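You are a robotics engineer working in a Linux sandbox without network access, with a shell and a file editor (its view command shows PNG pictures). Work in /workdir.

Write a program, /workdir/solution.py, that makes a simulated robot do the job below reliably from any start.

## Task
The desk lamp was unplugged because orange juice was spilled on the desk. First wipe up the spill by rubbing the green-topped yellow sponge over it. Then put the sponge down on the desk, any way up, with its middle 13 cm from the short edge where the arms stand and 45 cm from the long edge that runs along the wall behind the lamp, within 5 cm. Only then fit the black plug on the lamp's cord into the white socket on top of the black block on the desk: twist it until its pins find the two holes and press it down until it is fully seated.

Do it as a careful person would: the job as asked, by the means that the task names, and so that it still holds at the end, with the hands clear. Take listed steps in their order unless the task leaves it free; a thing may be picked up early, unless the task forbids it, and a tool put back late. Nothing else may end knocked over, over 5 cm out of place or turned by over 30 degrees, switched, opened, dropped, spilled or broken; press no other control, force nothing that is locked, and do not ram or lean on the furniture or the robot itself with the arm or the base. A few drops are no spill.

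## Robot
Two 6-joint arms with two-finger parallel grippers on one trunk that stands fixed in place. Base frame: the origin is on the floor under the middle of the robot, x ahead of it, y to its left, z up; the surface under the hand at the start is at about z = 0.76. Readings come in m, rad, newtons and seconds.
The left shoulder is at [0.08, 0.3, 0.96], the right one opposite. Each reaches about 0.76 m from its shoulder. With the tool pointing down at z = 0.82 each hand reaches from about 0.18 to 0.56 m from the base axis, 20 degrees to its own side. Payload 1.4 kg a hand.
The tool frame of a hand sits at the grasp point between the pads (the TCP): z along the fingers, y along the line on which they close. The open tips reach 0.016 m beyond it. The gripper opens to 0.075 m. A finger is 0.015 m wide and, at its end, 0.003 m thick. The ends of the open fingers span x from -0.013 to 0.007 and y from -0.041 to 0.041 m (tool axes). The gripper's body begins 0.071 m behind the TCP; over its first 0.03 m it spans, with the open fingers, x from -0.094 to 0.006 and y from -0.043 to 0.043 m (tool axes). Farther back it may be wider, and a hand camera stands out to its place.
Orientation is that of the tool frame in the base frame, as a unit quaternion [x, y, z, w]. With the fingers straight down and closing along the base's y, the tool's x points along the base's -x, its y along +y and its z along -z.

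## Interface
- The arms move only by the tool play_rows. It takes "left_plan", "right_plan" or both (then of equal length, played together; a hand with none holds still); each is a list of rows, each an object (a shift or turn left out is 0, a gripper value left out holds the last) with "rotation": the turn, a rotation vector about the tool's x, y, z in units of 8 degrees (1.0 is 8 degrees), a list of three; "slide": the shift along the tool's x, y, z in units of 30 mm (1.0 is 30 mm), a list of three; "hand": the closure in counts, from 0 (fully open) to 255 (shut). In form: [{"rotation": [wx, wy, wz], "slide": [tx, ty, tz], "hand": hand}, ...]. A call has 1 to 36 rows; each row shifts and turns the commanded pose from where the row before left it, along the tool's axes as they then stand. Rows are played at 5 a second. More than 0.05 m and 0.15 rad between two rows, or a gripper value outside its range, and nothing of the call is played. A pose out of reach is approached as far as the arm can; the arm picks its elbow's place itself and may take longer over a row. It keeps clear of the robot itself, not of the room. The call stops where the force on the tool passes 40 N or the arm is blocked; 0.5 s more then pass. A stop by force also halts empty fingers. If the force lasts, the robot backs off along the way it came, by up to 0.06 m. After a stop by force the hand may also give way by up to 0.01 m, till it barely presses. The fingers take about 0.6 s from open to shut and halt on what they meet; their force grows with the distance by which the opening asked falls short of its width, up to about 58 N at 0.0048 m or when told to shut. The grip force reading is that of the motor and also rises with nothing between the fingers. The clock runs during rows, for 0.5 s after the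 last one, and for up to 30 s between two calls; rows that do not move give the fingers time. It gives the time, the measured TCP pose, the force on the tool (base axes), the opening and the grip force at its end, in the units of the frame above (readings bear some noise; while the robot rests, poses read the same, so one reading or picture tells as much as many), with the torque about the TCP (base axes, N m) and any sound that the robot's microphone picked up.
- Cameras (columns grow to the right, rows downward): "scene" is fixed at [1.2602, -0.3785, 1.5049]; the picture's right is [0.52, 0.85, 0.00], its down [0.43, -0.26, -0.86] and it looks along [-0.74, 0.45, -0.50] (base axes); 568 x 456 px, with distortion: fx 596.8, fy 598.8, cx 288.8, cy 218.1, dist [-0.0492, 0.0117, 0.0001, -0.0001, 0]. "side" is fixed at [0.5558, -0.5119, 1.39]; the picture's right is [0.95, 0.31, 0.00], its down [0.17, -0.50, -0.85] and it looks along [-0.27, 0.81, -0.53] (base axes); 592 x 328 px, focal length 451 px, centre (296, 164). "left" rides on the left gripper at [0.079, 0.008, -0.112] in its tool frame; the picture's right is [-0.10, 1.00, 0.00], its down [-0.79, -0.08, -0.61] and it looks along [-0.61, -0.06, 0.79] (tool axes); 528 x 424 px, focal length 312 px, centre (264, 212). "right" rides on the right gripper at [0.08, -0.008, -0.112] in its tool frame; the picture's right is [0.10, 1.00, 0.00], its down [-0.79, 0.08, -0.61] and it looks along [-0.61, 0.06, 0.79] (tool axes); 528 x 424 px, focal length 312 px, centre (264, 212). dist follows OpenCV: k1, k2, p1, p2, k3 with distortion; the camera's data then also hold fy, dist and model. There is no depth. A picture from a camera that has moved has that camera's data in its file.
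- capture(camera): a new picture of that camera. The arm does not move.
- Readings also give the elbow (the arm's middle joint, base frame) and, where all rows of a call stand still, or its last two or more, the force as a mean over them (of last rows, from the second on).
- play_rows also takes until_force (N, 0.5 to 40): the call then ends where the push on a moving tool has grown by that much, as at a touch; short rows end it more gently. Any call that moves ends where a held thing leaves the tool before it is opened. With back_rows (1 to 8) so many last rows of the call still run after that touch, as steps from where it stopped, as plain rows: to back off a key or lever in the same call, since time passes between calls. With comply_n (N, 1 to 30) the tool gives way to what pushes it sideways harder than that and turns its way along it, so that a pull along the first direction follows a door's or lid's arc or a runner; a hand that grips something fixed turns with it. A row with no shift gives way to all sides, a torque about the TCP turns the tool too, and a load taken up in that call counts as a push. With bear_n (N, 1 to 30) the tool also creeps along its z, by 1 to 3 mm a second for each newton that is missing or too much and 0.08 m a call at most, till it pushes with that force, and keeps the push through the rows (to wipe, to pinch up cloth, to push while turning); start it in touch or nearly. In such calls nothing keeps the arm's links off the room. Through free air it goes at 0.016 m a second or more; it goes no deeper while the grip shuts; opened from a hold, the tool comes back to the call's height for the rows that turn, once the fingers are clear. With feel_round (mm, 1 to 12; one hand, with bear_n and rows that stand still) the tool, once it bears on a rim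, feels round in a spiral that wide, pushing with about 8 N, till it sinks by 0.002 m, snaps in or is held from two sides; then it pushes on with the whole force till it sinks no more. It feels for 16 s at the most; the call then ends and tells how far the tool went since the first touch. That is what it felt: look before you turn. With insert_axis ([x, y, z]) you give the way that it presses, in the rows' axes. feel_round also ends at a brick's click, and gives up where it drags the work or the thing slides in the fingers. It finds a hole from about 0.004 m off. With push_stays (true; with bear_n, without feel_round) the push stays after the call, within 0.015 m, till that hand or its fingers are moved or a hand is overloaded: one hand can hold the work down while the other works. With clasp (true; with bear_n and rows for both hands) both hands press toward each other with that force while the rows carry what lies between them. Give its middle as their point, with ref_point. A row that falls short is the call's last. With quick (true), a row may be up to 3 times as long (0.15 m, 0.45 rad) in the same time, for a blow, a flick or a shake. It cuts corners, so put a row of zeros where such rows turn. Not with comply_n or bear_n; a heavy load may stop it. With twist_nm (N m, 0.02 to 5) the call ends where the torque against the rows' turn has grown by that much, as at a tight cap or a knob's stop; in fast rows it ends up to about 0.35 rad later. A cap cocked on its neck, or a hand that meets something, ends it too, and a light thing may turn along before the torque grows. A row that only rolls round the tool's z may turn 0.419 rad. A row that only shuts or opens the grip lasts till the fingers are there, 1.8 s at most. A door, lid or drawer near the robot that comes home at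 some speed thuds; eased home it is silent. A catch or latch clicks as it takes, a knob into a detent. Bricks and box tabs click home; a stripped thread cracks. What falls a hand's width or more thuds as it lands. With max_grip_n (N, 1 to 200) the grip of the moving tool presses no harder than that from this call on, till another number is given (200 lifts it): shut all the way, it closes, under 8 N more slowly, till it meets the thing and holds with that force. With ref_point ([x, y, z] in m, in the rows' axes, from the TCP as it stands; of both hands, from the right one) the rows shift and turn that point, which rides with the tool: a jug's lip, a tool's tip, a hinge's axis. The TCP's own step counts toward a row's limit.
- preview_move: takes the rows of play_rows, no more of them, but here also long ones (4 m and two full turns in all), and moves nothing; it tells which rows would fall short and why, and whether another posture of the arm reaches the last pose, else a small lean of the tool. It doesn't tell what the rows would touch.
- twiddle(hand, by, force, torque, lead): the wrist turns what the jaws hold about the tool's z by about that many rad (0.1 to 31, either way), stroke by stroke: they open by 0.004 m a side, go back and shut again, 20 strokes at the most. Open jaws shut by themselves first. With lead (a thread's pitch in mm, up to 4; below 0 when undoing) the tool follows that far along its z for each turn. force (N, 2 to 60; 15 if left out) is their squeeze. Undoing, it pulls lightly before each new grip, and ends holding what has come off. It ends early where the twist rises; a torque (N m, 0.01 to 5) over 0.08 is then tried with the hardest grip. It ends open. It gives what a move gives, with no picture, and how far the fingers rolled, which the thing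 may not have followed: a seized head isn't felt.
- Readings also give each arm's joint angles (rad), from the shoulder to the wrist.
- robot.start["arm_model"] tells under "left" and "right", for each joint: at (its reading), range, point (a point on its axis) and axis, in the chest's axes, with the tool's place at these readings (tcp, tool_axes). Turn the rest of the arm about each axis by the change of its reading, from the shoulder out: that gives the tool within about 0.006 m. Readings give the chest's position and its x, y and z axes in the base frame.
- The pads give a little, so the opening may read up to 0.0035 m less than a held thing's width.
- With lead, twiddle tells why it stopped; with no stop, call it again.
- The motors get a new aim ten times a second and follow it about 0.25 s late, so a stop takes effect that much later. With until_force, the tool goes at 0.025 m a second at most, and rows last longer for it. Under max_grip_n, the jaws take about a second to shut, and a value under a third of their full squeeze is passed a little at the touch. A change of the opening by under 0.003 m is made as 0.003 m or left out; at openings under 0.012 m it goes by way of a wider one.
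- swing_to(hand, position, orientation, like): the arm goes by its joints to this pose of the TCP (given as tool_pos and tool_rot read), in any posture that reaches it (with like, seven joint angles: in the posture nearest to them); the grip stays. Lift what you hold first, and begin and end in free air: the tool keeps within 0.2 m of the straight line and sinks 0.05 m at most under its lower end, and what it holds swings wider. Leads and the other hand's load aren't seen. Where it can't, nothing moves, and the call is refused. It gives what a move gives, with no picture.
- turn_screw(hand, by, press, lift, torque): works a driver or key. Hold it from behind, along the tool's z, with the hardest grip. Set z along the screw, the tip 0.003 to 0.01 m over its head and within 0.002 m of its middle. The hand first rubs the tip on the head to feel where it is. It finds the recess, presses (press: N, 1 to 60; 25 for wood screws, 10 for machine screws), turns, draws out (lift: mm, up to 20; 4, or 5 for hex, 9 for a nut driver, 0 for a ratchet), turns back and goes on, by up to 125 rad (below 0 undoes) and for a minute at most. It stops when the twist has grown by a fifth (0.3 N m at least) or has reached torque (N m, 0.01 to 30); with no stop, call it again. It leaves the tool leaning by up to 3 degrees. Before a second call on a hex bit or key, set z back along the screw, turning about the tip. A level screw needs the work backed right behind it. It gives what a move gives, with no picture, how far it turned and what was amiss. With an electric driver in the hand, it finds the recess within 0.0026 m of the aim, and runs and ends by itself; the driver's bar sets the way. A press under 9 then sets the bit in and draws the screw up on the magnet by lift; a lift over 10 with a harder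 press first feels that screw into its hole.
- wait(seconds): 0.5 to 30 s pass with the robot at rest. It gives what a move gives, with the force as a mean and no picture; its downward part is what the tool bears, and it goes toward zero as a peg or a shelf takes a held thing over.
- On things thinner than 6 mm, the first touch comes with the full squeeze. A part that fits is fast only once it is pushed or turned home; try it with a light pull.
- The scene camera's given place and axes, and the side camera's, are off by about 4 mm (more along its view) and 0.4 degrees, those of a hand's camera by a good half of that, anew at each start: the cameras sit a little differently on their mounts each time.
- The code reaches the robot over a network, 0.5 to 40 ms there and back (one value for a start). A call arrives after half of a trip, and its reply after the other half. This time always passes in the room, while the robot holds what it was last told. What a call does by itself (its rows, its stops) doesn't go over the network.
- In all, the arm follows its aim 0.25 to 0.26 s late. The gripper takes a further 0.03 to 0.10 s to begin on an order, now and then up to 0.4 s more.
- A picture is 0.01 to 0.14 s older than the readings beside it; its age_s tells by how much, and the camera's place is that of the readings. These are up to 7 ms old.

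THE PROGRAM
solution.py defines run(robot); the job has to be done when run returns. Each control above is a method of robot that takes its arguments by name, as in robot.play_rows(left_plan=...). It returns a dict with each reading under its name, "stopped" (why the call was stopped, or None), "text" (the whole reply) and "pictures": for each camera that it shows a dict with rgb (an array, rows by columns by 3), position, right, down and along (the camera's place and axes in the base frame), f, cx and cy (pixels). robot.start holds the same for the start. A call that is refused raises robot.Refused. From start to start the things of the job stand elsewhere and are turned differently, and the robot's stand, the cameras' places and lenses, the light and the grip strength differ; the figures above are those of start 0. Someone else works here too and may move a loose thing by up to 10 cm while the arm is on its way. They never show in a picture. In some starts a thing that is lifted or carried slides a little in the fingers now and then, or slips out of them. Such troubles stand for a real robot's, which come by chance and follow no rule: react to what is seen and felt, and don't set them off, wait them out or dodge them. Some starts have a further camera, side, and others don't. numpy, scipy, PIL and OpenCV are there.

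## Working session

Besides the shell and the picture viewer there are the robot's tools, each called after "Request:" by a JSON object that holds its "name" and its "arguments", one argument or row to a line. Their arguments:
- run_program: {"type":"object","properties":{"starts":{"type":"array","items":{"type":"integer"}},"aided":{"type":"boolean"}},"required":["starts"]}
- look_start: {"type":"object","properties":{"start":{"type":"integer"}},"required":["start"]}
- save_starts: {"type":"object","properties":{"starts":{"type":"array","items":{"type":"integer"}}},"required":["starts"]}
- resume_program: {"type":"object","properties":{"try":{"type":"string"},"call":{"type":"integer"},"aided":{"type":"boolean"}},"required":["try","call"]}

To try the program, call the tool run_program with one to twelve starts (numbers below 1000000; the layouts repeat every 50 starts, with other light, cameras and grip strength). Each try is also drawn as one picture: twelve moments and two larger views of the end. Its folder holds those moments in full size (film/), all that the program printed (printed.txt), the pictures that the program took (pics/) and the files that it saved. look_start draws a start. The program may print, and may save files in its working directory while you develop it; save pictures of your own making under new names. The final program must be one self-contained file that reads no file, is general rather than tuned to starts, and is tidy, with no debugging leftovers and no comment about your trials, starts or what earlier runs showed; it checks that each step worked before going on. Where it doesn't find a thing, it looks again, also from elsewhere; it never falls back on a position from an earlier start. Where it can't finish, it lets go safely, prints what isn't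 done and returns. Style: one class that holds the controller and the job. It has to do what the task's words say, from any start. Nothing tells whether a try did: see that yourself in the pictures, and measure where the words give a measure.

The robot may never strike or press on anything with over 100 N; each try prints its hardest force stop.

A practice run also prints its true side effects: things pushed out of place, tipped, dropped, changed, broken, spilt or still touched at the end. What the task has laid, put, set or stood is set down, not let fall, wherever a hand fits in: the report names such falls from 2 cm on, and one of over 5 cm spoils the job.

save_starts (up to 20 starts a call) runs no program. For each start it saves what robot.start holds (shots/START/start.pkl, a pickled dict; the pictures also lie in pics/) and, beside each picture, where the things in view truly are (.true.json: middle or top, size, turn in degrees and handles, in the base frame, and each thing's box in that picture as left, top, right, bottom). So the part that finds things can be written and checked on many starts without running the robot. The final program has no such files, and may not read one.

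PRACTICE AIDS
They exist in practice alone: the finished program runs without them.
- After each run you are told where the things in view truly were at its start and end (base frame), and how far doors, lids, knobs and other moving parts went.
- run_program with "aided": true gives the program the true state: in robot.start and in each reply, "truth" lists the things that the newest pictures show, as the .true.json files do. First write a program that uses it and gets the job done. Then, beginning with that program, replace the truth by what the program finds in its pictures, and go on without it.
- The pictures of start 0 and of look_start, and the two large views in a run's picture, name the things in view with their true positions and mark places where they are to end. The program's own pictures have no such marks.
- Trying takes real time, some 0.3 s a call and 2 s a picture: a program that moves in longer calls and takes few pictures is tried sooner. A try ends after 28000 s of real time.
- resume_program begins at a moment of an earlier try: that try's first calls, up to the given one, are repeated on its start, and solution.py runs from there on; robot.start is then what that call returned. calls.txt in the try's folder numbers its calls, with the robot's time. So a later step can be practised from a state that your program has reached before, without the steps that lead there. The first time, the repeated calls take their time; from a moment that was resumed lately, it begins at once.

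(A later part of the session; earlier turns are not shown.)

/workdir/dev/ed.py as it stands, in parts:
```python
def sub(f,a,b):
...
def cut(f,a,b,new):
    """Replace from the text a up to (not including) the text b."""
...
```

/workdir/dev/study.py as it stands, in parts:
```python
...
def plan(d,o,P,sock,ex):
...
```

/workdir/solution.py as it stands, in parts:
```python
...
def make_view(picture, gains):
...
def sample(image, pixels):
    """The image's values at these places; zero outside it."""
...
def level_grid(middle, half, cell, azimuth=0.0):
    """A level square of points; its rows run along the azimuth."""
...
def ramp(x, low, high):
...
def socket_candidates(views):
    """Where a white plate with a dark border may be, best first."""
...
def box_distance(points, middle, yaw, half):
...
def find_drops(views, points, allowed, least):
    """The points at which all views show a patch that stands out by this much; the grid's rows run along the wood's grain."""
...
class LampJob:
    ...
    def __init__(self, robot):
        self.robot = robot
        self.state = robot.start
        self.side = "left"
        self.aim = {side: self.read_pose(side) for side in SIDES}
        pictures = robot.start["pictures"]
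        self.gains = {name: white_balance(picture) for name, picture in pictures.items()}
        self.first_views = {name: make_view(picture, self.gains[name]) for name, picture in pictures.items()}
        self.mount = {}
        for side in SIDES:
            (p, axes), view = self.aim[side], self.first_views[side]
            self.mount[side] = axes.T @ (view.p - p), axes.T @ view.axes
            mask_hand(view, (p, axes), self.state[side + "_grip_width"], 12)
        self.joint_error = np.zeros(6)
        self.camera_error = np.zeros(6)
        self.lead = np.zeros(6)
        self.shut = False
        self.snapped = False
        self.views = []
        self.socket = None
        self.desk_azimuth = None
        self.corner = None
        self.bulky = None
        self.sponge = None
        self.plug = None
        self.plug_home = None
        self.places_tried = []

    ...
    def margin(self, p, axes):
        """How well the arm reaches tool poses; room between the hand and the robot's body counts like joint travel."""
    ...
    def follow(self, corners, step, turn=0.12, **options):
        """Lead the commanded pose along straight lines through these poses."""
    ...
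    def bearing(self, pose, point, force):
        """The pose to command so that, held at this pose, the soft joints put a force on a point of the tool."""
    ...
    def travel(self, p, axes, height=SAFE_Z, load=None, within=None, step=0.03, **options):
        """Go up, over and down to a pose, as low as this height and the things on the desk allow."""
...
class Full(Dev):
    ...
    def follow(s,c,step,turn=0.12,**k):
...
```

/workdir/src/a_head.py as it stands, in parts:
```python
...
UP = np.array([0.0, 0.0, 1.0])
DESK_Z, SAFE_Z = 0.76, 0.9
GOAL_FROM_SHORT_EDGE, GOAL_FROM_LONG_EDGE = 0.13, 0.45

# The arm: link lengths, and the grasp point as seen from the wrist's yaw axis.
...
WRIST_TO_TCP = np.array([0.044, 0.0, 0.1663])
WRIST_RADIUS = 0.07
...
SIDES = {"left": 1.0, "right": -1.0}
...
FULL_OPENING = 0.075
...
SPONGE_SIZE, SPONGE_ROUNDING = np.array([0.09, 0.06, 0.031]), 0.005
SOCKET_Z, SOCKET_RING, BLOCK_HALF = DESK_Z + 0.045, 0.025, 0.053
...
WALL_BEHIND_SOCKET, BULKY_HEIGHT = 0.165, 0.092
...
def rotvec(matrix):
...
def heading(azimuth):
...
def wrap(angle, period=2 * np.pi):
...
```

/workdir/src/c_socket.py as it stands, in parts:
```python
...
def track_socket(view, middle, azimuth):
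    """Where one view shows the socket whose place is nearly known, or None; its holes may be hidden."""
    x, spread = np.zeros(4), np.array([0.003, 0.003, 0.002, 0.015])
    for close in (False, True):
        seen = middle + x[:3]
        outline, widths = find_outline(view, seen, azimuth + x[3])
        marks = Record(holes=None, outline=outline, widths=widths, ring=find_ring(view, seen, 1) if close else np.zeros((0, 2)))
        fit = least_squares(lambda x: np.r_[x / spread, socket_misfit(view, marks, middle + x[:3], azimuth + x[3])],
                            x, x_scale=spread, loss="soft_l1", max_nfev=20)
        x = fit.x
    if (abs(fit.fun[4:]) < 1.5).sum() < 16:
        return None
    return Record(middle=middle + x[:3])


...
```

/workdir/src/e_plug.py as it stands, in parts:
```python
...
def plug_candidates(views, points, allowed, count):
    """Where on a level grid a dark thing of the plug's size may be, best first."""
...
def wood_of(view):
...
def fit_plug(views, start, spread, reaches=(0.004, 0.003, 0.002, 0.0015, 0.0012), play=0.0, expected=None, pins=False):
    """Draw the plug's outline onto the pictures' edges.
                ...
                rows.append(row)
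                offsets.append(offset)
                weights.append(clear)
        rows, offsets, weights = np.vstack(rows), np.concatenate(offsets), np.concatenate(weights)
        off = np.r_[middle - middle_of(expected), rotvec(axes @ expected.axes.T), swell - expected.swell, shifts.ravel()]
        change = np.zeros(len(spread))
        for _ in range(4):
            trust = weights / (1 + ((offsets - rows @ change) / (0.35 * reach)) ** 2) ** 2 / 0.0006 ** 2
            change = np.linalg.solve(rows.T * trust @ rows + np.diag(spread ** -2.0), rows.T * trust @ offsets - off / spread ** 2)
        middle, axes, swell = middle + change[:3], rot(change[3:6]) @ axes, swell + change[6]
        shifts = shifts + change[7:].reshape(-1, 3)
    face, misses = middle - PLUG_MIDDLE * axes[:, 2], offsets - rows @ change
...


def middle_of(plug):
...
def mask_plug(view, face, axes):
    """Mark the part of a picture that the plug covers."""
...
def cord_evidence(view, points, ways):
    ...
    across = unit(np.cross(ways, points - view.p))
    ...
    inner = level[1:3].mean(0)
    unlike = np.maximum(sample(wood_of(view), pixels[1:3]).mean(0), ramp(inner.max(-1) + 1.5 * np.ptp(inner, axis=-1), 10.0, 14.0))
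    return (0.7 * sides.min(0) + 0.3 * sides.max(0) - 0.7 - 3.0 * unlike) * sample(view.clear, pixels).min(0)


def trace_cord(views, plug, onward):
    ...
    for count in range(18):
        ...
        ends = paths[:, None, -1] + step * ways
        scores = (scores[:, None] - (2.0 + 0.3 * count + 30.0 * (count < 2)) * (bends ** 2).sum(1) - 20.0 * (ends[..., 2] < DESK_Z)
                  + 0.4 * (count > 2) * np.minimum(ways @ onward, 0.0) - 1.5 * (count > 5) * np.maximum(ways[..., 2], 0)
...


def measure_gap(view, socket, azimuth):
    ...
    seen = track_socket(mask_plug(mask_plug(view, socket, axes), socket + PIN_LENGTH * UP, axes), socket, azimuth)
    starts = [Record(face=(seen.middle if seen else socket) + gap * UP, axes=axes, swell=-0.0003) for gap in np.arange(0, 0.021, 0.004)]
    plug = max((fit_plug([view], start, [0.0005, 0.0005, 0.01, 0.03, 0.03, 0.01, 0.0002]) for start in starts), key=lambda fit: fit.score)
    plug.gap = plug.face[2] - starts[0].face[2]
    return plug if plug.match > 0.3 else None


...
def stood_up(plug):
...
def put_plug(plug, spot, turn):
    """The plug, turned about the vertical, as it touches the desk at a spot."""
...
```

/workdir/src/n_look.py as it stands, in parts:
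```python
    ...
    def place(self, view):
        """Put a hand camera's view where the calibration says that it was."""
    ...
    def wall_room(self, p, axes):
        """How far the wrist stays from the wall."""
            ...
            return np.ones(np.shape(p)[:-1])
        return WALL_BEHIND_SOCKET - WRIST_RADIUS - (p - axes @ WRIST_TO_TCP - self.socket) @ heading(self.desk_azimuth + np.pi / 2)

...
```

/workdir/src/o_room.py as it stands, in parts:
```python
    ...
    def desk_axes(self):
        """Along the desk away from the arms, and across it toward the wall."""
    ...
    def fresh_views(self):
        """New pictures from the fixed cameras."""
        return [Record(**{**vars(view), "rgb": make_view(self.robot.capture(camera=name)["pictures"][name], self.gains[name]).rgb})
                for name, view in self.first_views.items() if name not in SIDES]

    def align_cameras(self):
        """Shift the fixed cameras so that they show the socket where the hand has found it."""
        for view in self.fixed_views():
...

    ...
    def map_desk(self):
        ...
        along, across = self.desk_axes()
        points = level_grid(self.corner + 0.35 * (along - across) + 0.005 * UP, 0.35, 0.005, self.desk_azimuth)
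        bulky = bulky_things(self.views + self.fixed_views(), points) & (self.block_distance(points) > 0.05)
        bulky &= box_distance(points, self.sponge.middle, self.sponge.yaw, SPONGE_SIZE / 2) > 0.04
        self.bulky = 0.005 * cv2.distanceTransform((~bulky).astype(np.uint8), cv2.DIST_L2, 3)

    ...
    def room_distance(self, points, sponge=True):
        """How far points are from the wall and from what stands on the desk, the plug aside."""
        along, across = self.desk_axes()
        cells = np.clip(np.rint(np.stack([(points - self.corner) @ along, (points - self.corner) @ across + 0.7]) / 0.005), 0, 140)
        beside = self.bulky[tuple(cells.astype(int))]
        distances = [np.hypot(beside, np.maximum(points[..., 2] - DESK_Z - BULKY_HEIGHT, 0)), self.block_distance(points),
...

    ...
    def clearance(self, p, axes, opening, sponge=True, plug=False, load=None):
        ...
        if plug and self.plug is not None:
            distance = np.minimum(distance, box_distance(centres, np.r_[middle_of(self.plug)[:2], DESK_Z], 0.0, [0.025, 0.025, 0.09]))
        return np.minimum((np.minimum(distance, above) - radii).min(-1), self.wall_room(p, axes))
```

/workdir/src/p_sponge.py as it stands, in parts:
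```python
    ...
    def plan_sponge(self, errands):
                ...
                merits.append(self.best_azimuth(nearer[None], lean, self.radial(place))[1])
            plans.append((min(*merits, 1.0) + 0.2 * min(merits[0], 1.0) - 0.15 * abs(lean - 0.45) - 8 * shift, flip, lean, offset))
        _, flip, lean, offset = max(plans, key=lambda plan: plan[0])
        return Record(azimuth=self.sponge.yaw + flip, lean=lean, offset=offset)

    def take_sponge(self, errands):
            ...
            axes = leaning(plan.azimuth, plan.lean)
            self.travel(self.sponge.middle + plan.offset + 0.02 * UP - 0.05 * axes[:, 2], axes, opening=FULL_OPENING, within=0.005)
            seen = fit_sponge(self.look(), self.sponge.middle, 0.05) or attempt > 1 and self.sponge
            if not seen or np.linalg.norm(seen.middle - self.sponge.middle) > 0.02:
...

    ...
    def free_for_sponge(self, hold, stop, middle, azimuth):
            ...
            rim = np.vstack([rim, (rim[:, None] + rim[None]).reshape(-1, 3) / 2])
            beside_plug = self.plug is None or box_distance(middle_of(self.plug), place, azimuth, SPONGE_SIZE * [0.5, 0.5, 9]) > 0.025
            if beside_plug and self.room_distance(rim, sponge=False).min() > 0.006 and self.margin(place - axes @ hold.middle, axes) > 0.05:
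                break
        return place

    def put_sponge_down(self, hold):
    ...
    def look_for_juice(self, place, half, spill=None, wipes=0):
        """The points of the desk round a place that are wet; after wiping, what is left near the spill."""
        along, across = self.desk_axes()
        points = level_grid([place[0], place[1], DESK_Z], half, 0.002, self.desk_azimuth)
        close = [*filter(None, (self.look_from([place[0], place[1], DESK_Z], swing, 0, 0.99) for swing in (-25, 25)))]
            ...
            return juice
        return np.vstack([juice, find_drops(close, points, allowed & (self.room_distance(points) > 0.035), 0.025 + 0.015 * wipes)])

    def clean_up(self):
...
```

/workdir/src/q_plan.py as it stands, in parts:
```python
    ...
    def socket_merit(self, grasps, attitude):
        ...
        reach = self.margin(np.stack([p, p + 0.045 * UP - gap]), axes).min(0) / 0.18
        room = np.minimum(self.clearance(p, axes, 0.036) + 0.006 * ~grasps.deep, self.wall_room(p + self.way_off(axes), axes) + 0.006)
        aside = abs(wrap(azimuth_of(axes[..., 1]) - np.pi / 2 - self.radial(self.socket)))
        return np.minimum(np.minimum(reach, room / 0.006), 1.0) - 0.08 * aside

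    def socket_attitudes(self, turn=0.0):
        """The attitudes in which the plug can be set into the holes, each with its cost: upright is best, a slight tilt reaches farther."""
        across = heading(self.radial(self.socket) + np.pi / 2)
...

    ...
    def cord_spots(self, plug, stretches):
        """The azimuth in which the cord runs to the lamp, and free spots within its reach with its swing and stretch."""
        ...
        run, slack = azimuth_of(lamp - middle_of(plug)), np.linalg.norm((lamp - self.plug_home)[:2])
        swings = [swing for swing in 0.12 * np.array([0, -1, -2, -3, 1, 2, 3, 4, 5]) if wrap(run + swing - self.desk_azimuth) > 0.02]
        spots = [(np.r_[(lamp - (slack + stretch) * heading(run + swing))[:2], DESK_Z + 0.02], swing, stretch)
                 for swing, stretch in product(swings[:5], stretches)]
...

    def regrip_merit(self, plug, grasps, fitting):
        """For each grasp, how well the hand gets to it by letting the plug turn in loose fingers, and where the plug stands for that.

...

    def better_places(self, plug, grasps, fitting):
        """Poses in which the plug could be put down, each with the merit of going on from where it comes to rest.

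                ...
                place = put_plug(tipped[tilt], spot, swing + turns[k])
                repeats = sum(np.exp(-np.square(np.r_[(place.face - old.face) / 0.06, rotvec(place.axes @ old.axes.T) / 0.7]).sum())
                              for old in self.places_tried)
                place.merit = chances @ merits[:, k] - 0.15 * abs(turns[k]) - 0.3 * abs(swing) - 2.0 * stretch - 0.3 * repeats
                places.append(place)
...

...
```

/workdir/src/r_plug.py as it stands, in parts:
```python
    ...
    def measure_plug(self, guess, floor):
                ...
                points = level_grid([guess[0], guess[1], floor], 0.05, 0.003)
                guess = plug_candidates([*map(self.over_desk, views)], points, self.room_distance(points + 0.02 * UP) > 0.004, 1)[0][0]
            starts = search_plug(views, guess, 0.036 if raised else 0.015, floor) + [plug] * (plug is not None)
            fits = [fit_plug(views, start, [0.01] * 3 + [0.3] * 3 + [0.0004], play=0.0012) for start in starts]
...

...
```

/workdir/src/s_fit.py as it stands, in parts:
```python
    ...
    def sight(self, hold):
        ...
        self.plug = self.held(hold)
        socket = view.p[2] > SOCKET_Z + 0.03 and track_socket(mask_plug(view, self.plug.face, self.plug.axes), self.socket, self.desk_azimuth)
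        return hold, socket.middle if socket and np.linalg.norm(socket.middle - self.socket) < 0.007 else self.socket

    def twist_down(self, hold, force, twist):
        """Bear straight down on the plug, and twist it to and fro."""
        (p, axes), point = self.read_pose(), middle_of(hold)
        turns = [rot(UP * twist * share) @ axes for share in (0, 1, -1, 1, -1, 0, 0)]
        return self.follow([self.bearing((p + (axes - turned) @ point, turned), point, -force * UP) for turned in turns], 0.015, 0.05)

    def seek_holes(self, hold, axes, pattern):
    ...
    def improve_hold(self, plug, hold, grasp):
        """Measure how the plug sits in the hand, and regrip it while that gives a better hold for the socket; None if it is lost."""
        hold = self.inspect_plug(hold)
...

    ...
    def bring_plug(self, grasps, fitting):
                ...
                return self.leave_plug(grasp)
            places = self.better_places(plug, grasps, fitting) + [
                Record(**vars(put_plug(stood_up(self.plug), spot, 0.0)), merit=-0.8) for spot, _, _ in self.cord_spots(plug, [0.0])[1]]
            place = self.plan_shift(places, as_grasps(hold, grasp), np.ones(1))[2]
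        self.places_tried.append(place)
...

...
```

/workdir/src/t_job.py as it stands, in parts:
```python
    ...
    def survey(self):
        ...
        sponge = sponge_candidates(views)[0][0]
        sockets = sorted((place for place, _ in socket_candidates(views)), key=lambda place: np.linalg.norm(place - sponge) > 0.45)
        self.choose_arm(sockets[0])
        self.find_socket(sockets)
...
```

```bash
cd /workdir && python3 - <<'E'
import sys,glob,re; sys.path.insert(0,'dev')
from ed import *
sub('e_plug.py','''            change = np.linalg.solve(rows.T * trust @ rows + np.diag(spread ** -2.0), rows.T * trust @ offsets - off / spread ** 2)
''','''            change = np.linalg.solve(rows.T * trust @ rows + np.diag(spread ** -2.0),
                                     rows.T * trust @ offsets - off / spread ** 2)
''')
sub('e_plug.py','''    unlike = np.maximum(sample(wood_of(view), pixels[1:3]).mean(0), ramp(inner''','''    unlike = np.maximum(sample(wood_of(view), pixels[1:3]).mean(0),
                        ramp(inner''')
sub('e_plug.py','''        scores = (scores[:, None] - (2.0 + 0.3 * count + 30.0 * (count < 2)) * (bends ** 2).sum(1) - 20.0''','''        stiffness = 2.0 + 0.3 * count + 30.0 * (count < 2)
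        scores = (scores[:, None] - stiffness * (bends ** 2).sum(1) - 20.0''')
cut('e_plug.py','    starts = [Record(face=(seen.middle','    return plug if plug.match > 0.3','''    socket = socket if seen is None else seen
    starts = [Record(face=socket + gap * UP, axes=axes, swell=-0.0003) for gap in np.arange(0, 0.021, 0.004)]
    spread = [0.0005, 0.0005, 0.01, 0.03, 0.03, 0.01, 0.0002]
    plug = max((fit_plug([view], start, spread) for start in starts), key=lambda fit: fit.score)
    plug.gap = plug.face[2] - socket[2]
''')
sub('c_socket.py','''    if (abs(fit.fun[4:]) < 1.5).sum() < 16:
        return None
    return Record(middle=middle + x[:3])
''','''    return middle + x[:3] if (abs(fit.fun[4:]) < 1.5).sum() >= 16 else None
''')
cut('s_fit.py','        socket = view.p[2] > SOCKET_Z','\n    def twist_down','''        socket = None
        if view.p[2] > SOCKET_Z + 0.03:
            socket = track_socket(mask_plug(view, self.plug.face, self.plug.axes), self.socket, self.desk_azimuth)
        return hold, self.socket if socket is None or np.linalg.norm(socket - self.socket) > 0.007 else socket
''')
sub('n_look.py','''        return WALL_BEHIND_SOCKET - WRIST_RADIUS - (p - axes @ WRIST_TO_TCP - self.socket) @ heading(self.desk_azimuth + np.pi / 2)''','''        return WALL_BEHIND_SOCKET - WRIST_RADIUS - (p - axes @ WRIST_TO_TCP - self.socket) @ self.desk_axes()[1]''')
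cut('o_room.py','        return [Record(**{**vars(view), "rgb"','\n    def align_cameras','''        pictures = {name: self.robot.capture(camera=name)["pictures"][name] for name in self.first_views if name not in SIDES}
        return [Record(**{**vars(self.first_views[name]), "rgb": make_view(picture, self.gains[name]).rgb})
                for name, picture in pictures.items()]
''')
sub('o_room.py','''        cells = np.clip(np.rint(np.stack([(points - self.corner) @ along, (points - self.corner) @ across + 0.7]) / 0.005), 0, 140)
''','''        local = np.stack([(points - self.corner) @ along, (points - self.corner) @ across + MAP_SIZE])
        cells = np.clip(np.rint(local / MAP_CELL), 0, len(self.bulky) - 1)
''')
sub('o_room.py','''        points = level_grid(self.corner + 0.35 * (along - across) + 0.005 * UP, 0.35, 0.005, self.desk_azimuth)
''','''        middle = self.corner + MAP_SIZE / 2 * (along - across) + 0.005 * UP
        points = level_grid(middle, MAP_SIZE / 2, MAP_CELL, self.desk_azimuth)
''')
sub('o_room.py','self.bulky = 0.005 * cv2','self.bulky = MAP_CELL * cv2')
sub('a_head.py','DESK_Z, SAFE_Z = 0.76, 0.9\n','DESK_Z, SAFE_Z = 0.76, 0.9\nMAP_SIZE, MAP_CELL = 0.7, 0.005\n')
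sub('o_room.py','''            distance = np.minimum(distance, box_distance(centres, np.r_[middle_of(self.plug)[:2], DESK_Z], 0.0, [0.025, 0.025, 0.09]))
''','''            foot = np.r_[middle_of(self.plug)[:2], DESK_Z]
            distance = np.minimum(distance, box_distance(centres, foot, 0.0, [0.025, 0.025, 0.09]))
''')
sub('p_sponge.py','''            plans.append((min(*merits, 1.0) + 0.2 * min(merits[0], 1.0) - 0.15 * abs(lean - 0.45) - 8 * shift, flip, lean, offset))
''','''            merit = min(*merits, 1.0) + 0.2 * min(merits[0], 1.0) - 0.15 * abs(lean - 0.45) - 8 * shift
            plans.append((merit, flip, lean, offset))
''')
sub('p_sponge.py','''            self.travel(self.sponge.middle + plan.offset + 0.02 * UP - 0.05 * axes[:, 2], axes, opening=FULL_OPENING, within=0.005)
''','''            before = self.sponge.middle + plan.offset + 0.02 * UP - 0.05 * axes[:, 2]
            self.travel(before, axes, opening=FULL_OPENING, within=0.005)
''')
cut('p_sponge.py','            beside_plug = self.plug is None','                break\n        return place','''            beside_plug = box_distance(middle_of(self.plug), place, azimuth, SPONGE_SIZE * [0.5, 0.5, 9]) > 0.025
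            clear = beside_plug and self.room_distance(rim, sponge=False).min() > 0.006
            if clear and self.margin(place - axes @ hold.middle, axes) > 0.05:
''')
sub('p_sponge.py','''        return np.vstack([juice, find_drops(close, points, allowed & (self.room_distance(points) > 0.035), 0.025 + 0.015 * wipes)])
''','''        allowed &= self.room_distance(points) > 0.035
        return np.vstack([juice, find_drops(close, points, allowed, 0.025 + 0.015 * wipes)])
''')
sub('p_sponge.py','''what is left near the spill."""
        along, across = self.desk_axes()
''','''what is left near the spill."""
        along, _ = self.desk_axes()
''')
sub('q_plan.py','''0.006 * ~grasps.deep, self.wall_room(''','''0.006 * ~grasps.deep,
                          self.wall_room(''')
sub('q_plan.py','''"""The attitudes in which the plug can be set into the holes, each with its cost: upright is best, a slight tilt reaches farther."""''','''"""The attitudes in which the plug goes into the holes, with their costs: a slight tilt reaches farther."""''')
sub('q_plan.py','''        swings = [swing for swing in 0.12 * np.array([0, -1, -2, -3, 1, 2, 3, 4, 5]) if wrap(run + swing - self.desk_azimuth) > 0.02]
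''','''        swings = 0.12 * np.array([0, -1, -2, -3, 1, 2, 3, 4, 5])
        swings = swings[(wrap(run + swings - self.desk_azimuth) > 0.02) | (swings == swings[-1])]
''')
sub('q_plan.py','''"""For each grasp, how well the hand gets to it by letting the plug turn in loose fingers, and where the plug stands for that.''','''"""For each grasp, how well it is got by letting the plug turn in loose fingers, and where the plug then stands.''')
sub('q_plan.py','''                repeats = sum(np.exp(-np.square(np.r_[(place.face - old.face) / 0.06, rotvec(place.axes @ old.axes.T) / 0.7]).sum())
                              for old in self.places_tried)
''','''                changes = [np.r_[(place.face - old.face) / 0.06, rotvec(place.axes @ old.axes.T) / 0.7]
                           for old in self.places_tried]
                repeats = sum(np.exp(-change @ change) for change in changes)
''')
sub('r_plug.py','''                guess = plug_candidates([*map(self.over_desk, views)], points, self.room_distance(points + 0.02 * UP) > 0.004, 1)[0][0]
''','''                allowed = self.room_distance(points + 0.02 * UP) > 0.004
                guess = plug_candidates([*map(self.over_desk, views)], points, allowed, 1)[0][0]
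''')
sub('s_fit.py','''        return self.follow([self.bearing((p + (axes - turned) @ point, turned), point, -force * UP) for turned in turns], 0.015, 0.05)
''','''        poses = [self.bearing((p + (axes - turned) @ point, turned), point, -force * UP) for turned in turns]
        return self.follow(poses, 0.015, 0.05)
''')
sub('s_fit.py','''"""Measure how the plug sits in the hand, and regrip it while that gives a better hold for the socket; None if it is lost."""''','''"""Measure how the plug sits in the hand, and regrip it while that suits the socket better; None if it is lost."""''')
sub('s_fit.py','''            places = self.better_places(plug, grasps, fitting) + [
                Record(**vars(put_plug(stood_up(self.plug), spot, 0.0)), merit=-0.8) for spot, _, _ in self.cord_spots(plug, [0.0])[1]]
''','''            stands = [put_plug(stood_up(self.plug), spot, 0.0) for spot, _, _ in self.cord_spots(plug, [0.0])[1]]
            places = self.better_places(plug, grasps, fitting) + [Record(**vars(stand), merit=-0.8) for stand in stands]
''')
sub('t_job.py','''        sockets = sorted((place for place, _ in socket_candidates(views)), key=lambda place: np.linalg.norm(place - sponge) > 0.45)
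''','''        sockets = [place for place, _ in socket_candidates(views)]
        sockets.sort(key=lambda place: np.linalg.norm(place - sponge) > 0.45)
''')
E
cat src/*.py > solution.py; awk 'length>130' solution.py; python3 -c "import solution"; sed -n '/    def survey/,$p' solution.py; grep -n "print\|open(\|pickle" solution.py; cp -r src /tmp/src_bak10
```

```text
    def survey(self):
        """Find the socket, which also calibrates the arm, and then the other things of the job."""
        views = list(self.first_views.values())
        sponge = sponge_candidates(views)[0][0]
        sockets = [place for place, _ in socket_candidates(views)]
        sockets.sort(key=lambda place: np.linalg.norm(place - sponge) > 0.45)
        self.choose_arm(sockets[0])
        self.find_socket(sockets)
        self.align_cameras()
        self.find_sponge(sponge)
        self.find_corner()
        self.map_desk()
        self.plug_home = middle_of(self.find_plug())
        self.map_desk()

    def withdraw(self):
        """Lower whatever is still in the hand until it rests, let go of it, and draw the arm back."""
        if self.holding():
            p, axes = self.pose()
            self.move(np.r_[p[:2], DESK_Z + 0.02], axes, step=0.005, until_force=8)
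        if self.shut:
            self.let_go()
        self.park()

    def run(self):
        steps = [("look the desk over", self.survey), ("wipe up the spill and put the sponge away", self.clean_up),
                 ("fit the plug", self.plug_in), ("check the sponge's place", self.check_sponge)]
        try:
            while steps:
                steps[0][1]()
                steps.pop(0)
            print("The job is done.")
        except (RuntimeError, ValueError, self.robot.Refused) as trouble:
            print(f"Not done: {'; '.join(name for name, _ in steps)} ({trouble}).")
        self.withdraw()


def run(robot):
    LampJob(robot).run()
1979:            print("The job is done.")
1981:            print(f"Not done: {'; '.join(name for name, _ in steps)} ({trouble}).")
```

Request:
{"name": "run_program", "arguments": {
  "starts": [101,202,303,404,505,606,707,809,910,1011,1112,1213]
}}

```text
start 101: the program ran to its end; ended at 281 s after 205 calls; force stops 0; side effects: none; picture: runs/058_start101/film.png
truly, at the start (base frame, m): sponge middle [0.346, 0.269, 0.776]; desk middle [1.135, -0.18, 0.38], turned 0.0 degrees; lamp plug middle [0.557, 0.251, 0.789], turned -30.0 degrees; desk socket middle [0.53, 0.38, 0.794], turned 0.0 degrees; magnifying glass middle [0.35, -0.26, 0.769], turned 12.0 degrees; ruler middle [0.45, -0.355, 0.761], turned 1.0 degrees; coin middle [0.43, -0.185, 0.761], turned 150.0 degrees; coin middle [0.5, -0.18, 0.761], turned 0.0 degrees; coin middle [0.465, -0.14, 0.761], turned 50.0 degrees; coin middle [0.515, -0.125, 0.761], turned 100.0 degrees; calculator middle [0.65, -0.22, 0.77], turned -8.0 degrees; highlighter middle [0.76, -0.27, 0.769], turned 75.0 degrees; usb stick middle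 [0.74, -0.12, 0.764], turned 40.0 degrees; eraser middle [0.65, 0.235, 0.766], turned 25.0 degrees; lamp cord middle [0.688, 0.288, 0.792]
truly, at the end (base frame, m): sponge middle [0.33, 0.006, 0.776]; desk middle [1.135, -0.18, 0.38], turned 0.0 degrees; lamp plug middle [0.53, 0.38, 0.816], turned 0.0 degrees; desk socket middle [0.53, 0.38, 0.794], turned 0.0 degrees; magnifying glass middle [0.35, -0.26, 0.769], turned 12.0 degrees; ruler middle [0.45, -0.355, 0.761], turned 1.0 degrees; coin middle [0.43, -0.185, 0.761], turned 150.0 degrees; coin middle [0.465, -0.14, 0.761], turned 50.0 degrees; coin middle [0.5, -0.18, 0.761], turned 0.0 degrees; coin middle [0.515, -0.125, 0.761], turned 100.0 degrees; lamp cord middle [0.658, 0.351, 0.8]; eraser middle [0.65, 0.235, 0.766], turned 25.0 degrees; calculator middle [0.65, -0.22, 0.77], turned -8.0 degrees; note checker middle [0.63, 0.07, 0.804], turned 0.0 degrees
truly, parts that move: note checker switch turns from -12 (shut) to 12 (open) degrees: -12 at the start, -12 to -12 on the way, -12 at the end; desk lamp switch turns from -12 (shut) to 12 (open) degrees: 12 at the start, 12 to 12 on the way, 12 at the end
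The job is done.

start 202: the program ran to its end; ended at 267 s after 206 calls; force stops 0; side effects: none; picture: runs/058_start202/film.png
truly, at the start (base frame, m): sponge middle [0.364, 0.262, 0.776]; desk middle [1.185, -0.18, 0.38], turned 0.0 degrees; lamp plug middle [0.484, 0.3, 0.789], turned -107.0 degrees; desk socket middle [0.58, 0.38, 0.794], turned 0.0 degrees; magnifying glass middle [0.4, -0.26, 0.769], turned 12.0 degrees; ruler middle [0.5, -0.355, 0.761], turned 1.0 degrees; coin middle [0.48, -0.185, 0.761], turned 150.0 degrees; coin middle [0.55, -0.18, 0.761], turned 0.0 degrees; coin middle [0.515, -0.14, 0.761], turned 50.0 degrees; coin middle [0.565, -0.125, 0.761], turned 100.0 degrees; calculator middle [0.7, -0.22, 0.77], turned -8.0 degrees; highlighter middle [0.81, -0.27, 0.769], turned 75.0 degrees
truly, at the end (base frame, m): sponge middle [0.383, 0.003, 0.776]; desk middle [1.185, -0.18, 0.38], turned 0.0 degrees; lamp plug middle [0.58, 0.38, 0.816], turned 0.0 degrees; desk socket middle [0.58, 0.38, 0.794], turned 0.0 degrees; magnifying glass middle [0.4, -0.26, 0.769], turned 12.0 degrees; ruler middle [0.5, -0.355, 0.761], turned 1.0 degrees; coin middle [0.48, -0.185, 0.761], turned 150.0 degrees; coin middle [0.515, -0.14, 0.761], turned 50.0 degrees; coin middle [0.55, -0.18, 0.761], turned 0.0 degrees; coin middle [0.565, -0.125, 0.761], turned 100.0 degrees; lamp cord middle [0.69, 0.373, 0.794]
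truly, parts that move: note checker switch turns from -12 (shut) to 12 (open) degrees: -12 at the start, -12 to -12 on the way, -12 at the end; desk lamp switch turns from -12 (shut) to 12 (open) degrees: 12 at the start, 12 to 12 on the way, 12 at the end
The job is done.

start 303: the program ran to its end; ended at 319 s after 242 calls; force stops 0; side effects: none; picture: runs/058_start303/film.png
truly, at the start (base frame, m): sponge middle [0.372, 0.242, 0.776]; desk middle [1.185, -0.18, 0.38], turned 0.0 degrees; lamp plug middle [0.546, 0.23, 0.789], turned -26.0 degrees; desk socket middle [0.58, 0.38, 0.794], turned 0.0 degrees; coin middle [0.48, -0.185, 0.761], turned 150.0 degrees; coin middle [0.515, -0.14, 0.761], turned 50.0 degrees; magnifying glass middle [0.4, -0.26, 0.769], turned 12.0 degrees; coin middle [0.565, -0.125, 0.761], turned 100.0 degrees; coin middle [0.55, -0.18, 0.761], turned 0.0 degrees
truly, at the end (base frame, m): sponge middle [0.385, 0.004, 0.776]; desk middle [1.185, -0.18, 0.38], turned 0.0 degrees; lamp plug middle [0.58, 0.38, 0.816], turned 0.0 degrees; desk socket middle [0.58, 0.38, 0.794], turned 0.0 degrees; magnifying glass middle [0.4, -0.26, 0.769], turned 12.0 degrees; ruler middle [0.5, -0.355, 0.761], turned 1.0 degrees; coin middle [0.48, -0.185, 0.761], turned 150.0 degrees; coin middle [0.515, -0.14, 0.761], turned 50.0 degrees; coin middle [0.55, -0.18, 0.761], turned 0.0 degrees; coin middle [0.565, -0.125, 0.761], turned 100.0 degrees; lamp cord middle [0.704, 0.359, 0.799]
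truly, parts that move: note checker switch turns from -12 (shut) to 12 (open) degrees: -12 at the start, -12 to -12 on the way, -12 at the end; desk lamp switch turns from -12 (shut) to 12 (open) degrees: 12 at the start, 12 to 12 on the way, 12 at the end
The job is done.

start 404: the program ran to its end; ended at 221 s after 163 calls; force stops 0; side effects: none; picture: runs/058_start404/film.png
truly, at the start (base frame, m): sponge middle [0.518, 0.158, 0.776]; desk middle [1.335, -0.28, 0.38], turned 0.0 degrees; lamp plug middle [0.687, 0.076, 0.789], turned 134.0 degrees; desk socket middle [0.73, 0.28, 0.794], turned 0.0 degrees
truly, at the end (base frame, m): sponge middle [0.532, -0.098, 0.776]; desk middle [1.335, -0.28, 0.38], turned 0.0 degrees; lamp plug middle [0.73, 0.28, 0.816], turned -180.0 degrees; desk socket middle [0.73, 0.28, 0.794], turned 0.0 degrees; magnifying glass middle [0.55, -0.36, 0.769], turned 12.0 degrees; coin middle [0.63, -0.285, 0.761], turned 150.0 degrees; coin middle [0.665, -0.24, 0.761], turned 50.0 degrees
truly, parts that move: note checker switch turns from -12 (shut) to 12 (open) degrees: -12 at the start, -12 to -12 on the way, -12 at the end; desk lamp switch turns from -12 (shut) to 12 (open) degrees: 12 at the start, 12 to 12 on the way, 12 at the end
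The job is done.

start 505: the program ran to its end; ended at 425 s after 310 calls; force stops 0; side effects: none; picture: runs/058_start505/film.png
truly, at the start (base frame, m): sponge middle [0.38, 0.21, 0.776]; desk middle [1.185, -0.23, 0.38], turned 0.0 degrees; lamp plug middle [0.604, 0.177, 0.789], turned 103.0 degrees; desk socket middle [0.58, 0.33, 0.794], turned 0.0 degrees; coin middle [0.515, -0.19, 0.761], turned 50.0 degrees; coin middle [0.48, -0.235, 0.761], turned 150.0 degrees; magnifying glass middle [0.4, -0.31, 0.769], turned 12.0 degrees; coin middle [0.565, -0.175, 0.761], turned 100.0 degrees; coin middle [0.55, -0.23, 0.761], turned 0.0 degrees; note checker middle [0.68, 0.02, 0.804], turned 0.0 degrees
truly, at the end (base frame, m): sponge middle [0.382, -0.044, 0.776]; desk middle [1.185, -0.23, 0.38], turned 0.0 degrees; lamp plug middle [0.58, 0.33, 0.816], turned 0.0 degrees; desk socket middle [0.58, 0.33, 0.794], turned 0.0 degrees; magnifying glass middle [0.4, -0.31, 0.769], turned 12.0 degrees; coin middle [0.48, -0.235, 0.761], turned 150.0 degrees; ruler middle [0.5, -0.405, 0.761], turned 1.0 degrees; coin middle [0.515, -0.19, 0.761], turned 50.0 degrees; coin middle [0.55, -0.23, 0.761], turned 0.0 degrees; coin middle [0.565, -0.175, 0.761], turned 100.0 degrees
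truly, parts that move: note checker switch turns from -12 (shut) to 12 (open) degrees: -12 at the start, -12 to -12 on the way, -12 at the end; desk lamp switch turns from -12 (shut) to 12 (open) degrees: 12 at the start, 12 to 12 on the way, 12 at the end
The job is done.

start 606: the program ran to its end; ended at 210 s after 155 calls; force stops 0; side effects: none; picture: runs/058_start606/film.png
truly, at the start (base frame, m): sponge middle [0.337, 0.268, 0.776]; desk middle [1.135, -0.18, 0.38], turned 0.0 degrees; lamp plug middle [0.478, 0.3, 0.789], turned 94.0 degrees; desk socket middle [0.53, 0.38, 0.794], turned 0.0 degrees; magnifying glass middle [0.35, -0.26, 0.769], turned 12.0 degrees; ruler middle [0.45, -0.355, 0.761], turned 1.0 degrees; coin middle [0.43, -0.185, 0.761], turned 150.0 degrees; coin middle [0.5, -0.18, 0.761], turned 0.0 degrees; coin middle [0.465, -0.14, 0.761], turned 50.0 degrees; coin middle [0.515, -0.125, 0.761], turned 100.0 degrees; calculator middle [0.65, -0.22, 0.77], turned -8.0 degrees; highlighter middle [0.76, -0.27, 0.769], turned 75.0 degrees; lamp cord middle [0.626, 0.342, 0.791]; usb stick middle [0.74, -0.12, 0.764], turned 40.0 degrees
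truly, at the end (base frame, m): sponge middle [0.332, 0.004, 0.776]; desk middle [1.135, -0.18, 0.38], turned 0.0 degrees; lamp plug middle [0.53, 0.38, 0.816], turned 0.0 degrees; desk socket middle [0.53, 0.38, 0.794], turned 0.0 degrees; magnifying glass middle [0.35, -0.26, 0.769], turned 12.0 degrees; ruler middle [0.45, -0.355, 0.761], turned 1.0 degrees; coin middle [0.43, -0.185, 0.761], turned 150.0 degrees; coin middle [0.465, -0.14, 0.761], turned 50.0 degrees; coin middle [0.5, -0.18, 0.761], turned 0.0 degrees; coin middle [0.515, -0.125, 0.761], turned 100.0 degrees; lamp cord middle [0.653, 0.348, 0.8]; eraser middle [0.65, 0.235, 0.766], turned 25.0 degrees; calculator middle [0.65, -0.22, 0.77], turned -8.0 degrees; note checker middle [0.63, 0.07, 0.804], turned 0.0 degrees
truly, parts that move: note checker switch turns from -12 (shut) to 12 (open) degrees: -12 at the start, -12 to -12 on the way, -12 at the end; desk lamp switch turns from -12 (shut) to 12 (open) degrees: 12 at the start, 12 to 12 on the way, 12 at the end
The job is done.

start 707: the program ran to its end; ended at 220 s after 161 calls; force stops 0; side effects: none; picture: runs/058_start707/film.png
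truly, at the start (base frame, m): sponge middle [0.547, -0.115, 0.776]; desk middle [0.817, -1.001, 0.38], turned -45.0 degrees; lamp plug middle [0.724, -0.306, 0.789], turned -112.0 degrees; desk socket middle [0.785, -0.177, 0.794], turned -45.0 degrees; coin middle [0.371, -0.499, 0.761], turned 5.0 degrees; coin middle [0.315, -0.506, 0.761], turned 105.0 degrees; magnifying glass middle [0.205, -0.502, 0.769], turned -33.0 degrees; coin middle [0.417, -0.523, 0.761], turned 55.0 degrees; coin middle [0.368, -0.552, 0.761], turned -45.0 degrees; note checker middle [0.636, -0.467, 0.804], turned -45.0 degrees; ruler middle [0.209, -0.64, 0.761], turned -44.0 degrees
truly, at the end (base frame, m): sponge middle [0.371, -0.306, 0.776]; desk middle [0.817, -1.001, 0.38], turned -45.0 degrees; lamp plug middle [0.785, -0.177, 0.816], turned -45.0 degrees; desk socket middle [0.785, -0.177, 0.794], turned -45.0 degrees; coin middle [0.315, -0.506, 0.761], turned 105.0 degrees; coin middle [0.371, -0.499, 0.761], turned 5.0 degrees; magnifying glass middle [0.205, -0.502, 0.769], turned -33.0 degrees; coin middle [0.417, -0.523, 0.761], turned 55.0 degrees; coin middle [0.368, -0.552, 0.761], turned -45.0 degrees; ruler middle [0.209, -0.64, 0.761], turned -44.0 degrees; note checker middle [0.636, -0.467, 0.804], turned -45.0 degrees
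truly, parts that move: note checker switch turns from -12 (shut) to 12 (open) degrees: -12 at the start, -12 to -12 on the way, -12 at the end; desk lamp switch turns from -12 (shut) to 12 (open) degrees: 12 at the start, 12 to 12 on the way, 12 at the end
The job is done.

start 809: the program ran to its end; ended at 211 s after 160 calls; force stops 0; side effects: none; picture: runs/058_start809/film.png
truly, at the start (base frame, m): sponge middle [0.436, 0.243, 0.776]; desk middle [1.235, -0.18, 0.38], turned 0.0 degrees; lamp plug middle [0.519, 0.342, 0.789], turned -122.0 degrees; desk socket middle [0.63, 0.38, 0.794], turned 0.0 degrees; coin middle [0.53, -0.185, 0.761], turned 150.0 degrees; magnifying glass middle [0.45, -0.26, 0.769], turned 12.0 degrees; coin middle [0.565, -0.14, 0.761], turned 50.0 degrees; coin middle [0.615, -0.125, 0.761], turned 100.0 degrees; coin middle [0.6, -0.18, 0.761], turned 0.0 degrees
truly, at the end (base frame, m): sponge middle [0.435, 0.001, 0.776]; desk middle [1.235, -0.18, 0.38], turned 0.0 degrees; lamp plug middle [0.63, 0.38, 0.816], turned 0.0 degrees; desk socket middle [0.63, 0.38, 0.794], turned 0.0 degrees; magnifying glass middle [0.45, -0.26, 0.769], turned 12.0 degrees; ruler middle [0.55, -0.355, 0.761], turned 1.0 degrees; coin middle [0.53, -0.185, 0.761], turned 150.0 degrees; coin middle [0.565, -0.14, 0.761], turned 50.0 degrees; coin middle [0.6, -0.18, 0.761], turned 0.0 degrees; coin middle [0.615, -0.125, 0.761], turned 100.0 degrees
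truly, parts that move: note checker switch turns from -12 (shut) to 12 (open) degrees: -12 at the start, -12 to -12 on the way, -12 at the end; desk lamp switch turns from -12 (shut) to 12 (open) degrees: 12 at the start, 12 to 12 on the way, 12 at the end
The job is done.

start 910: the program ran to its end; ended at 202 s after 151 calls; force stops 0; side effects: none; picture: runs/058_start910/film.png
truly, at the start (base frame, m): sponge middle [0.376, 0.264, 0.776]; desk middle [1.185, -0.18, 0.38], turned 0.0 degrees; lamp plug middle [0.502, 0.158, 0.789], turned 142.0 degrees; desk socket middle [0.58, 0.38, 0.794], turned 0.0 degrees; coin middle [0.48, -0.185, 0.761], turned 150.0 degrees; coin middle [0.515, -0.14, 0.761], turned 50.0 degrees; magnifying glass middle [0.4, -0.26, 0.769], turned 12.0 degrees; coin middle [0.565, -0.125, 0.761], turned 100.0 degrees; coin middle [0.55, -0.18, 0.761], turned 0.0 degrees; lamp cord middle [0.665, 0.291, 0.783]
truly, at the end (base frame, m): sponge middle [0.386, 0.003, 0.776]; desk middle [1.185, -0.18, 0.38], turned 0.0 degrees; lamp plug middle [0.58, 0.38, 0.816], turned -180.0 degrees; desk socket middle [0.58, 0.38, 0.794], turned 0.0 degrees; magnifying glass middle [0.4, -0.26, 0.769], turned 12.0 degrees; ruler middle [0.5, -0.355, 0.761], turned 1.0 degrees; coin middle [0.48, -0.185, 0.761], turned 150.0 degrees; coin middle [0.515, -0.14, 0.761], turned 50.0 degrees; coin middle [0.55, -0.18, 0.761], turned 0.0 degrees; coin middle [0.565, -0.125, 0.761], turned 100.0 degrees
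truly, parts that move: note checker switch turns from -12 (shut) to 12 (open) degrees: -12 at the start, -12 to -12 on the way, -12 at the end; desk lamp switch turns from -12 (shut) to 12 (open) degrees: 12 at the start, 12 to 12 on the way, 12 at the end
The job is done.

start 1011: the program ran to its end; ended at 216 s after 155 calls; force stops 0; side effects: none; picture: runs/058_start1011/film.png
truly, at the start (base frame, m): sponge middle [0.515, 0.172, 0.776]; desk middle [1.335, -0.28, 0.38], turned 0.0 degrees; lamp plug middle [0.744, 0.128, 0.789], turned 117.0 degrees; desk socket middle [0.73, 0.28, 0.794], turned 0.0 degrees
truly, at the end (base frame, m): sponge middle [0.533, -0.093, 0.776]; desk middle [1.335, -0.28, 0.38], turned 0.0 degrees; lamp plug middle [0.73, 0.28, 0.816], turned -180.0 degrees; desk socket middle [0.73, 0.28, 0.794], turned 0.0 degrees; magnifying glass middle [0.55, -0.36, 0.769], turned 12.0 degrees; coin middle [0.63, -0.285, 0.761], turned 150.0 degrees; coin middle [0.665, -0.24, 0.761], turned 50.0 degrees
truly, parts that move: note checker switch turns from -12 (shut) to 12 (open) degrees: -12 at the start, -12 to -12 on the way, -12 at the end; desk lamp switch turns from -12 (shut) to 12 (open) degrees: 12 at the start, 12 to 12 on the way, 12 at the end
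The job is done.

start 1112: the program ran to its end; ended at 245 s after 179 calls; force stops 0; side effects: none; picture: runs/058_start1112/film.png
truly, at the start (base frame, m): sponge middle [0.419, 0.274, 0.776]; desk middle [1.235, -0.18, 0.38], turned 0.0 degrees; lamp plug middle [0.621, 0.214, 0.777], turned 29.0 degrees; desk socket middle [0.63, 0.38, 0.794], turned 0.0 degrees; magnifying glass middle [0.45, -0.26, 0.769], turned 12.0 degrees; coin middle [0.53, -0.185, 0.761], turned 150.0 degrees; coin middle [0.565, -0.14, 0.761], turned 50.0 degrees; coin middle [0.615, -0.125, 0.761], turned 100.0 degrees; coin middle [0.6, -0.18, 0.761], turned 0.0 degrees
truly, at the end (base frame, m): sponge middle [0.434, 0.003, 0.776]; desk middle [1.235, -0.18, 0.38], turned 0.0 degrees; lamp plug middle [0.63, 0.38, 0.816], turned 0.0 degrees; desk socket middle [0.63, 0.38, 0.794], turned 0.0 degrees; magnifying glass middle [0.45, -0.26, 0.769], turned 12.0 degrees; coin middle [0.53, -0.185, 0.761], turned 150.0 degrees; ruler middle [0.55, -0.355, 0.761], turned 1.0 degrees; coin middle [0.565, -0.14, 0.761], turned 50.0 degrees; coin middle [0.6, -0.18, 0.761], turned 0.0 degrees; coin middle [0.615, -0.125, 0.761], turned 100.0 degrees
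truly, parts that move: note checker switch turns from -12 (shut) to 12 (open) degrees: -12 at the start, -12 to -12 on the way, -12 at the end; desk lamp switch turns from -12 (shut) to 12 (open) degrees: 12 at the start, 12 to 12 on the way, 12 at the end
The job is done.

start 1213: the program ran to its end; ended at 287 s after 221 calls; force stops 0; side effects: none; picture: runs/058_start1213/film.png
truly, at the start (base frame, m): sponge middle [0.395, 0.273, 0.776]; desk middle [1.185, -0.18, 0.38], turned 0.0 degrees; lamp plug middle [0.679, 0.176, 0.789], turned -78.0 degrees; desk socket middle [0.58, 0.38, 0.794], turned 0.0 degrees; coin middle [0.48, -0.185, 0.761], turned 150.0 degrees; coin middle [0.515, -0.14, 0.761], turned 50.0 degrees; magnifying glass middle [0.4, -0.26, 0.769], turned 12.0 degrees; coin middle [0.565, -0.125, 0.761], turned 100.0 degrees; coin middle [0.55, -0.18, 0.761], turned 0.0 degrees
truly, at the end (base frame, m): sponge middle [0.381, 0.005, 0.776]; desk middle [1.185, -0.18, 0.38], turned 0.0 degrees; lamp plug middle [0.58, 0.38, 0.816], turned 0.0 degrees; desk socket middle [0.58, 0.38, 0.794], turned 0.0 degrees; magnifying glass middle [0.4, -0.26, 0.769], turned 12.0 degrees; ruler middle [0.5, -0.355, 0.761], turned 1.0 degrees; coin middle [0.48, -0.185, 0.761], turned 150.0 degrees; coin middle [0.515, -0.14, 0.761], turned 50.0 degrees; coin middle [0.55, -0.18, 0.761], turned 0.0 degrees; coin middle [0.565, -0.125, 0.761], turned 100.0 degrees
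truly, parts that move: note checker switch turns from -12 (shut) to 12 (open) degrees: -12 at the start, -12 to -12 on the way, -12 at the end; desk lamp switch turns from -12 (shut) to 12 (open) degrees: 12 at the start, 12 to 12 on the way, 12 at the end
The job is done.
```

```bash
cd /workdir && cat dev/spill.py && ls runs | tail -15 && for d in runs/058_*; do echo "== $d"; cat $d/printed.txt | tail -8; wc -l $d/calls.txt; done
```

```text
import cv2,glob,sys,numpy as np
# spill.py GLOB : the place of the spill, first and last film frame
ims=[]
for r in sorted(sum([glob.glob('/workdir/runs/%s'%g) for g in sys.argv[1:]],[])):
    F=sorted(glob.glob(r+'/film/*'))
    if len(F)<12: continue
    a,b=cv2.imread(F[0]).astype(np.float32),cv2.imread(F[-1]).astype(np.float32)
    m=((a[...,2]>150)&(a[...,1]/(a[...,2]+1)>0.55)&(a[...,1]/(a[...,2]+1)<0.76)&(a[...,0]/(a[...,2]+1)<0.42)&(a[...,2]-b[...,2]>15)&(b[...,2]>70)).astype(np.uint8)
    s=cv2.GaussianBlur(m.astype(np.float32),(0,0),9)-cv2.GaussianBlur(m.astype(np.float32),(0,0),22)
    y,x=np.unravel_index(s.argmax(),s.shape)
    c=lambda i:cv2.resize(cv2.getRectSubPix(i,(70,56),(float(x),float(y))),None,fx=1.9,fy=1.9,interpolation=cv2.INTER_CUBIC)
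    im=np.clip(np.hstack([c(a),c(b)]),0,255).astype(np.uint8); cv2.putText(im,r.split('/')[-1].replace('_start',' '),(2,12),0,0.42,(255,255,255),1); ims.append(im)
while len(ims)%6: ims.append(ims[0]*0)
cv2.imwrite('/tmp/m.png',np.vstack([np.hstack(ims[k:k+6]) for k in range(0,len(ims),6)]))
057_start65
057_start67
057_start8
058_start101
058_start1011
058_start1112
058_start1213
058_start202
058_start303
058_start404
058_start505
058_start606
058_start707
058_start809
058_start910
== runs/058_start101
The job is done.
205 runs/058_start101/calls.txt
== runs/058_start1011
The job is done.
155 runs/058_start1011/calls.txt
== runs/058_start1112
The job is done.
179 runs/058_start1112/calls.txt
== runs/058_start1213
The job is done.
221 runs/058_start1213/calls.txt
== runs/058_start202
The job is done.
206 runs/058_start202/calls.txt
== runs/058_start303
The job is done.
242 runs/058_start303/calls.txt
== runs/058_start404
The job is done.
163 runs/058_start404/calls.txt
== runs/058_start505
The job is done.
310 runs/058_start505/calls.txt
== runs/058_start606
The job is done.
155 runs/058_start606/calls.txt
== runs/058_start707
The job is done.
161 runs/058_start707/calls.txt
== runs/058_start809
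The job is done.
160 runs/058_start809/calls.txt
== runs/058_start910
The job is done.
151 runs/058_start910/calls.txt
```

```bash
cd /workdir && cat src/*.py | diff - solution.py && echo same; wc -l solution.py; grep -n "print(" solution.py
```

```text
same
1986 solution.py
1979:            print("The job is done.")
1981:            print(f"Not done: {'; '.join(name for name, _ in steps)} ({trouble}).")
```

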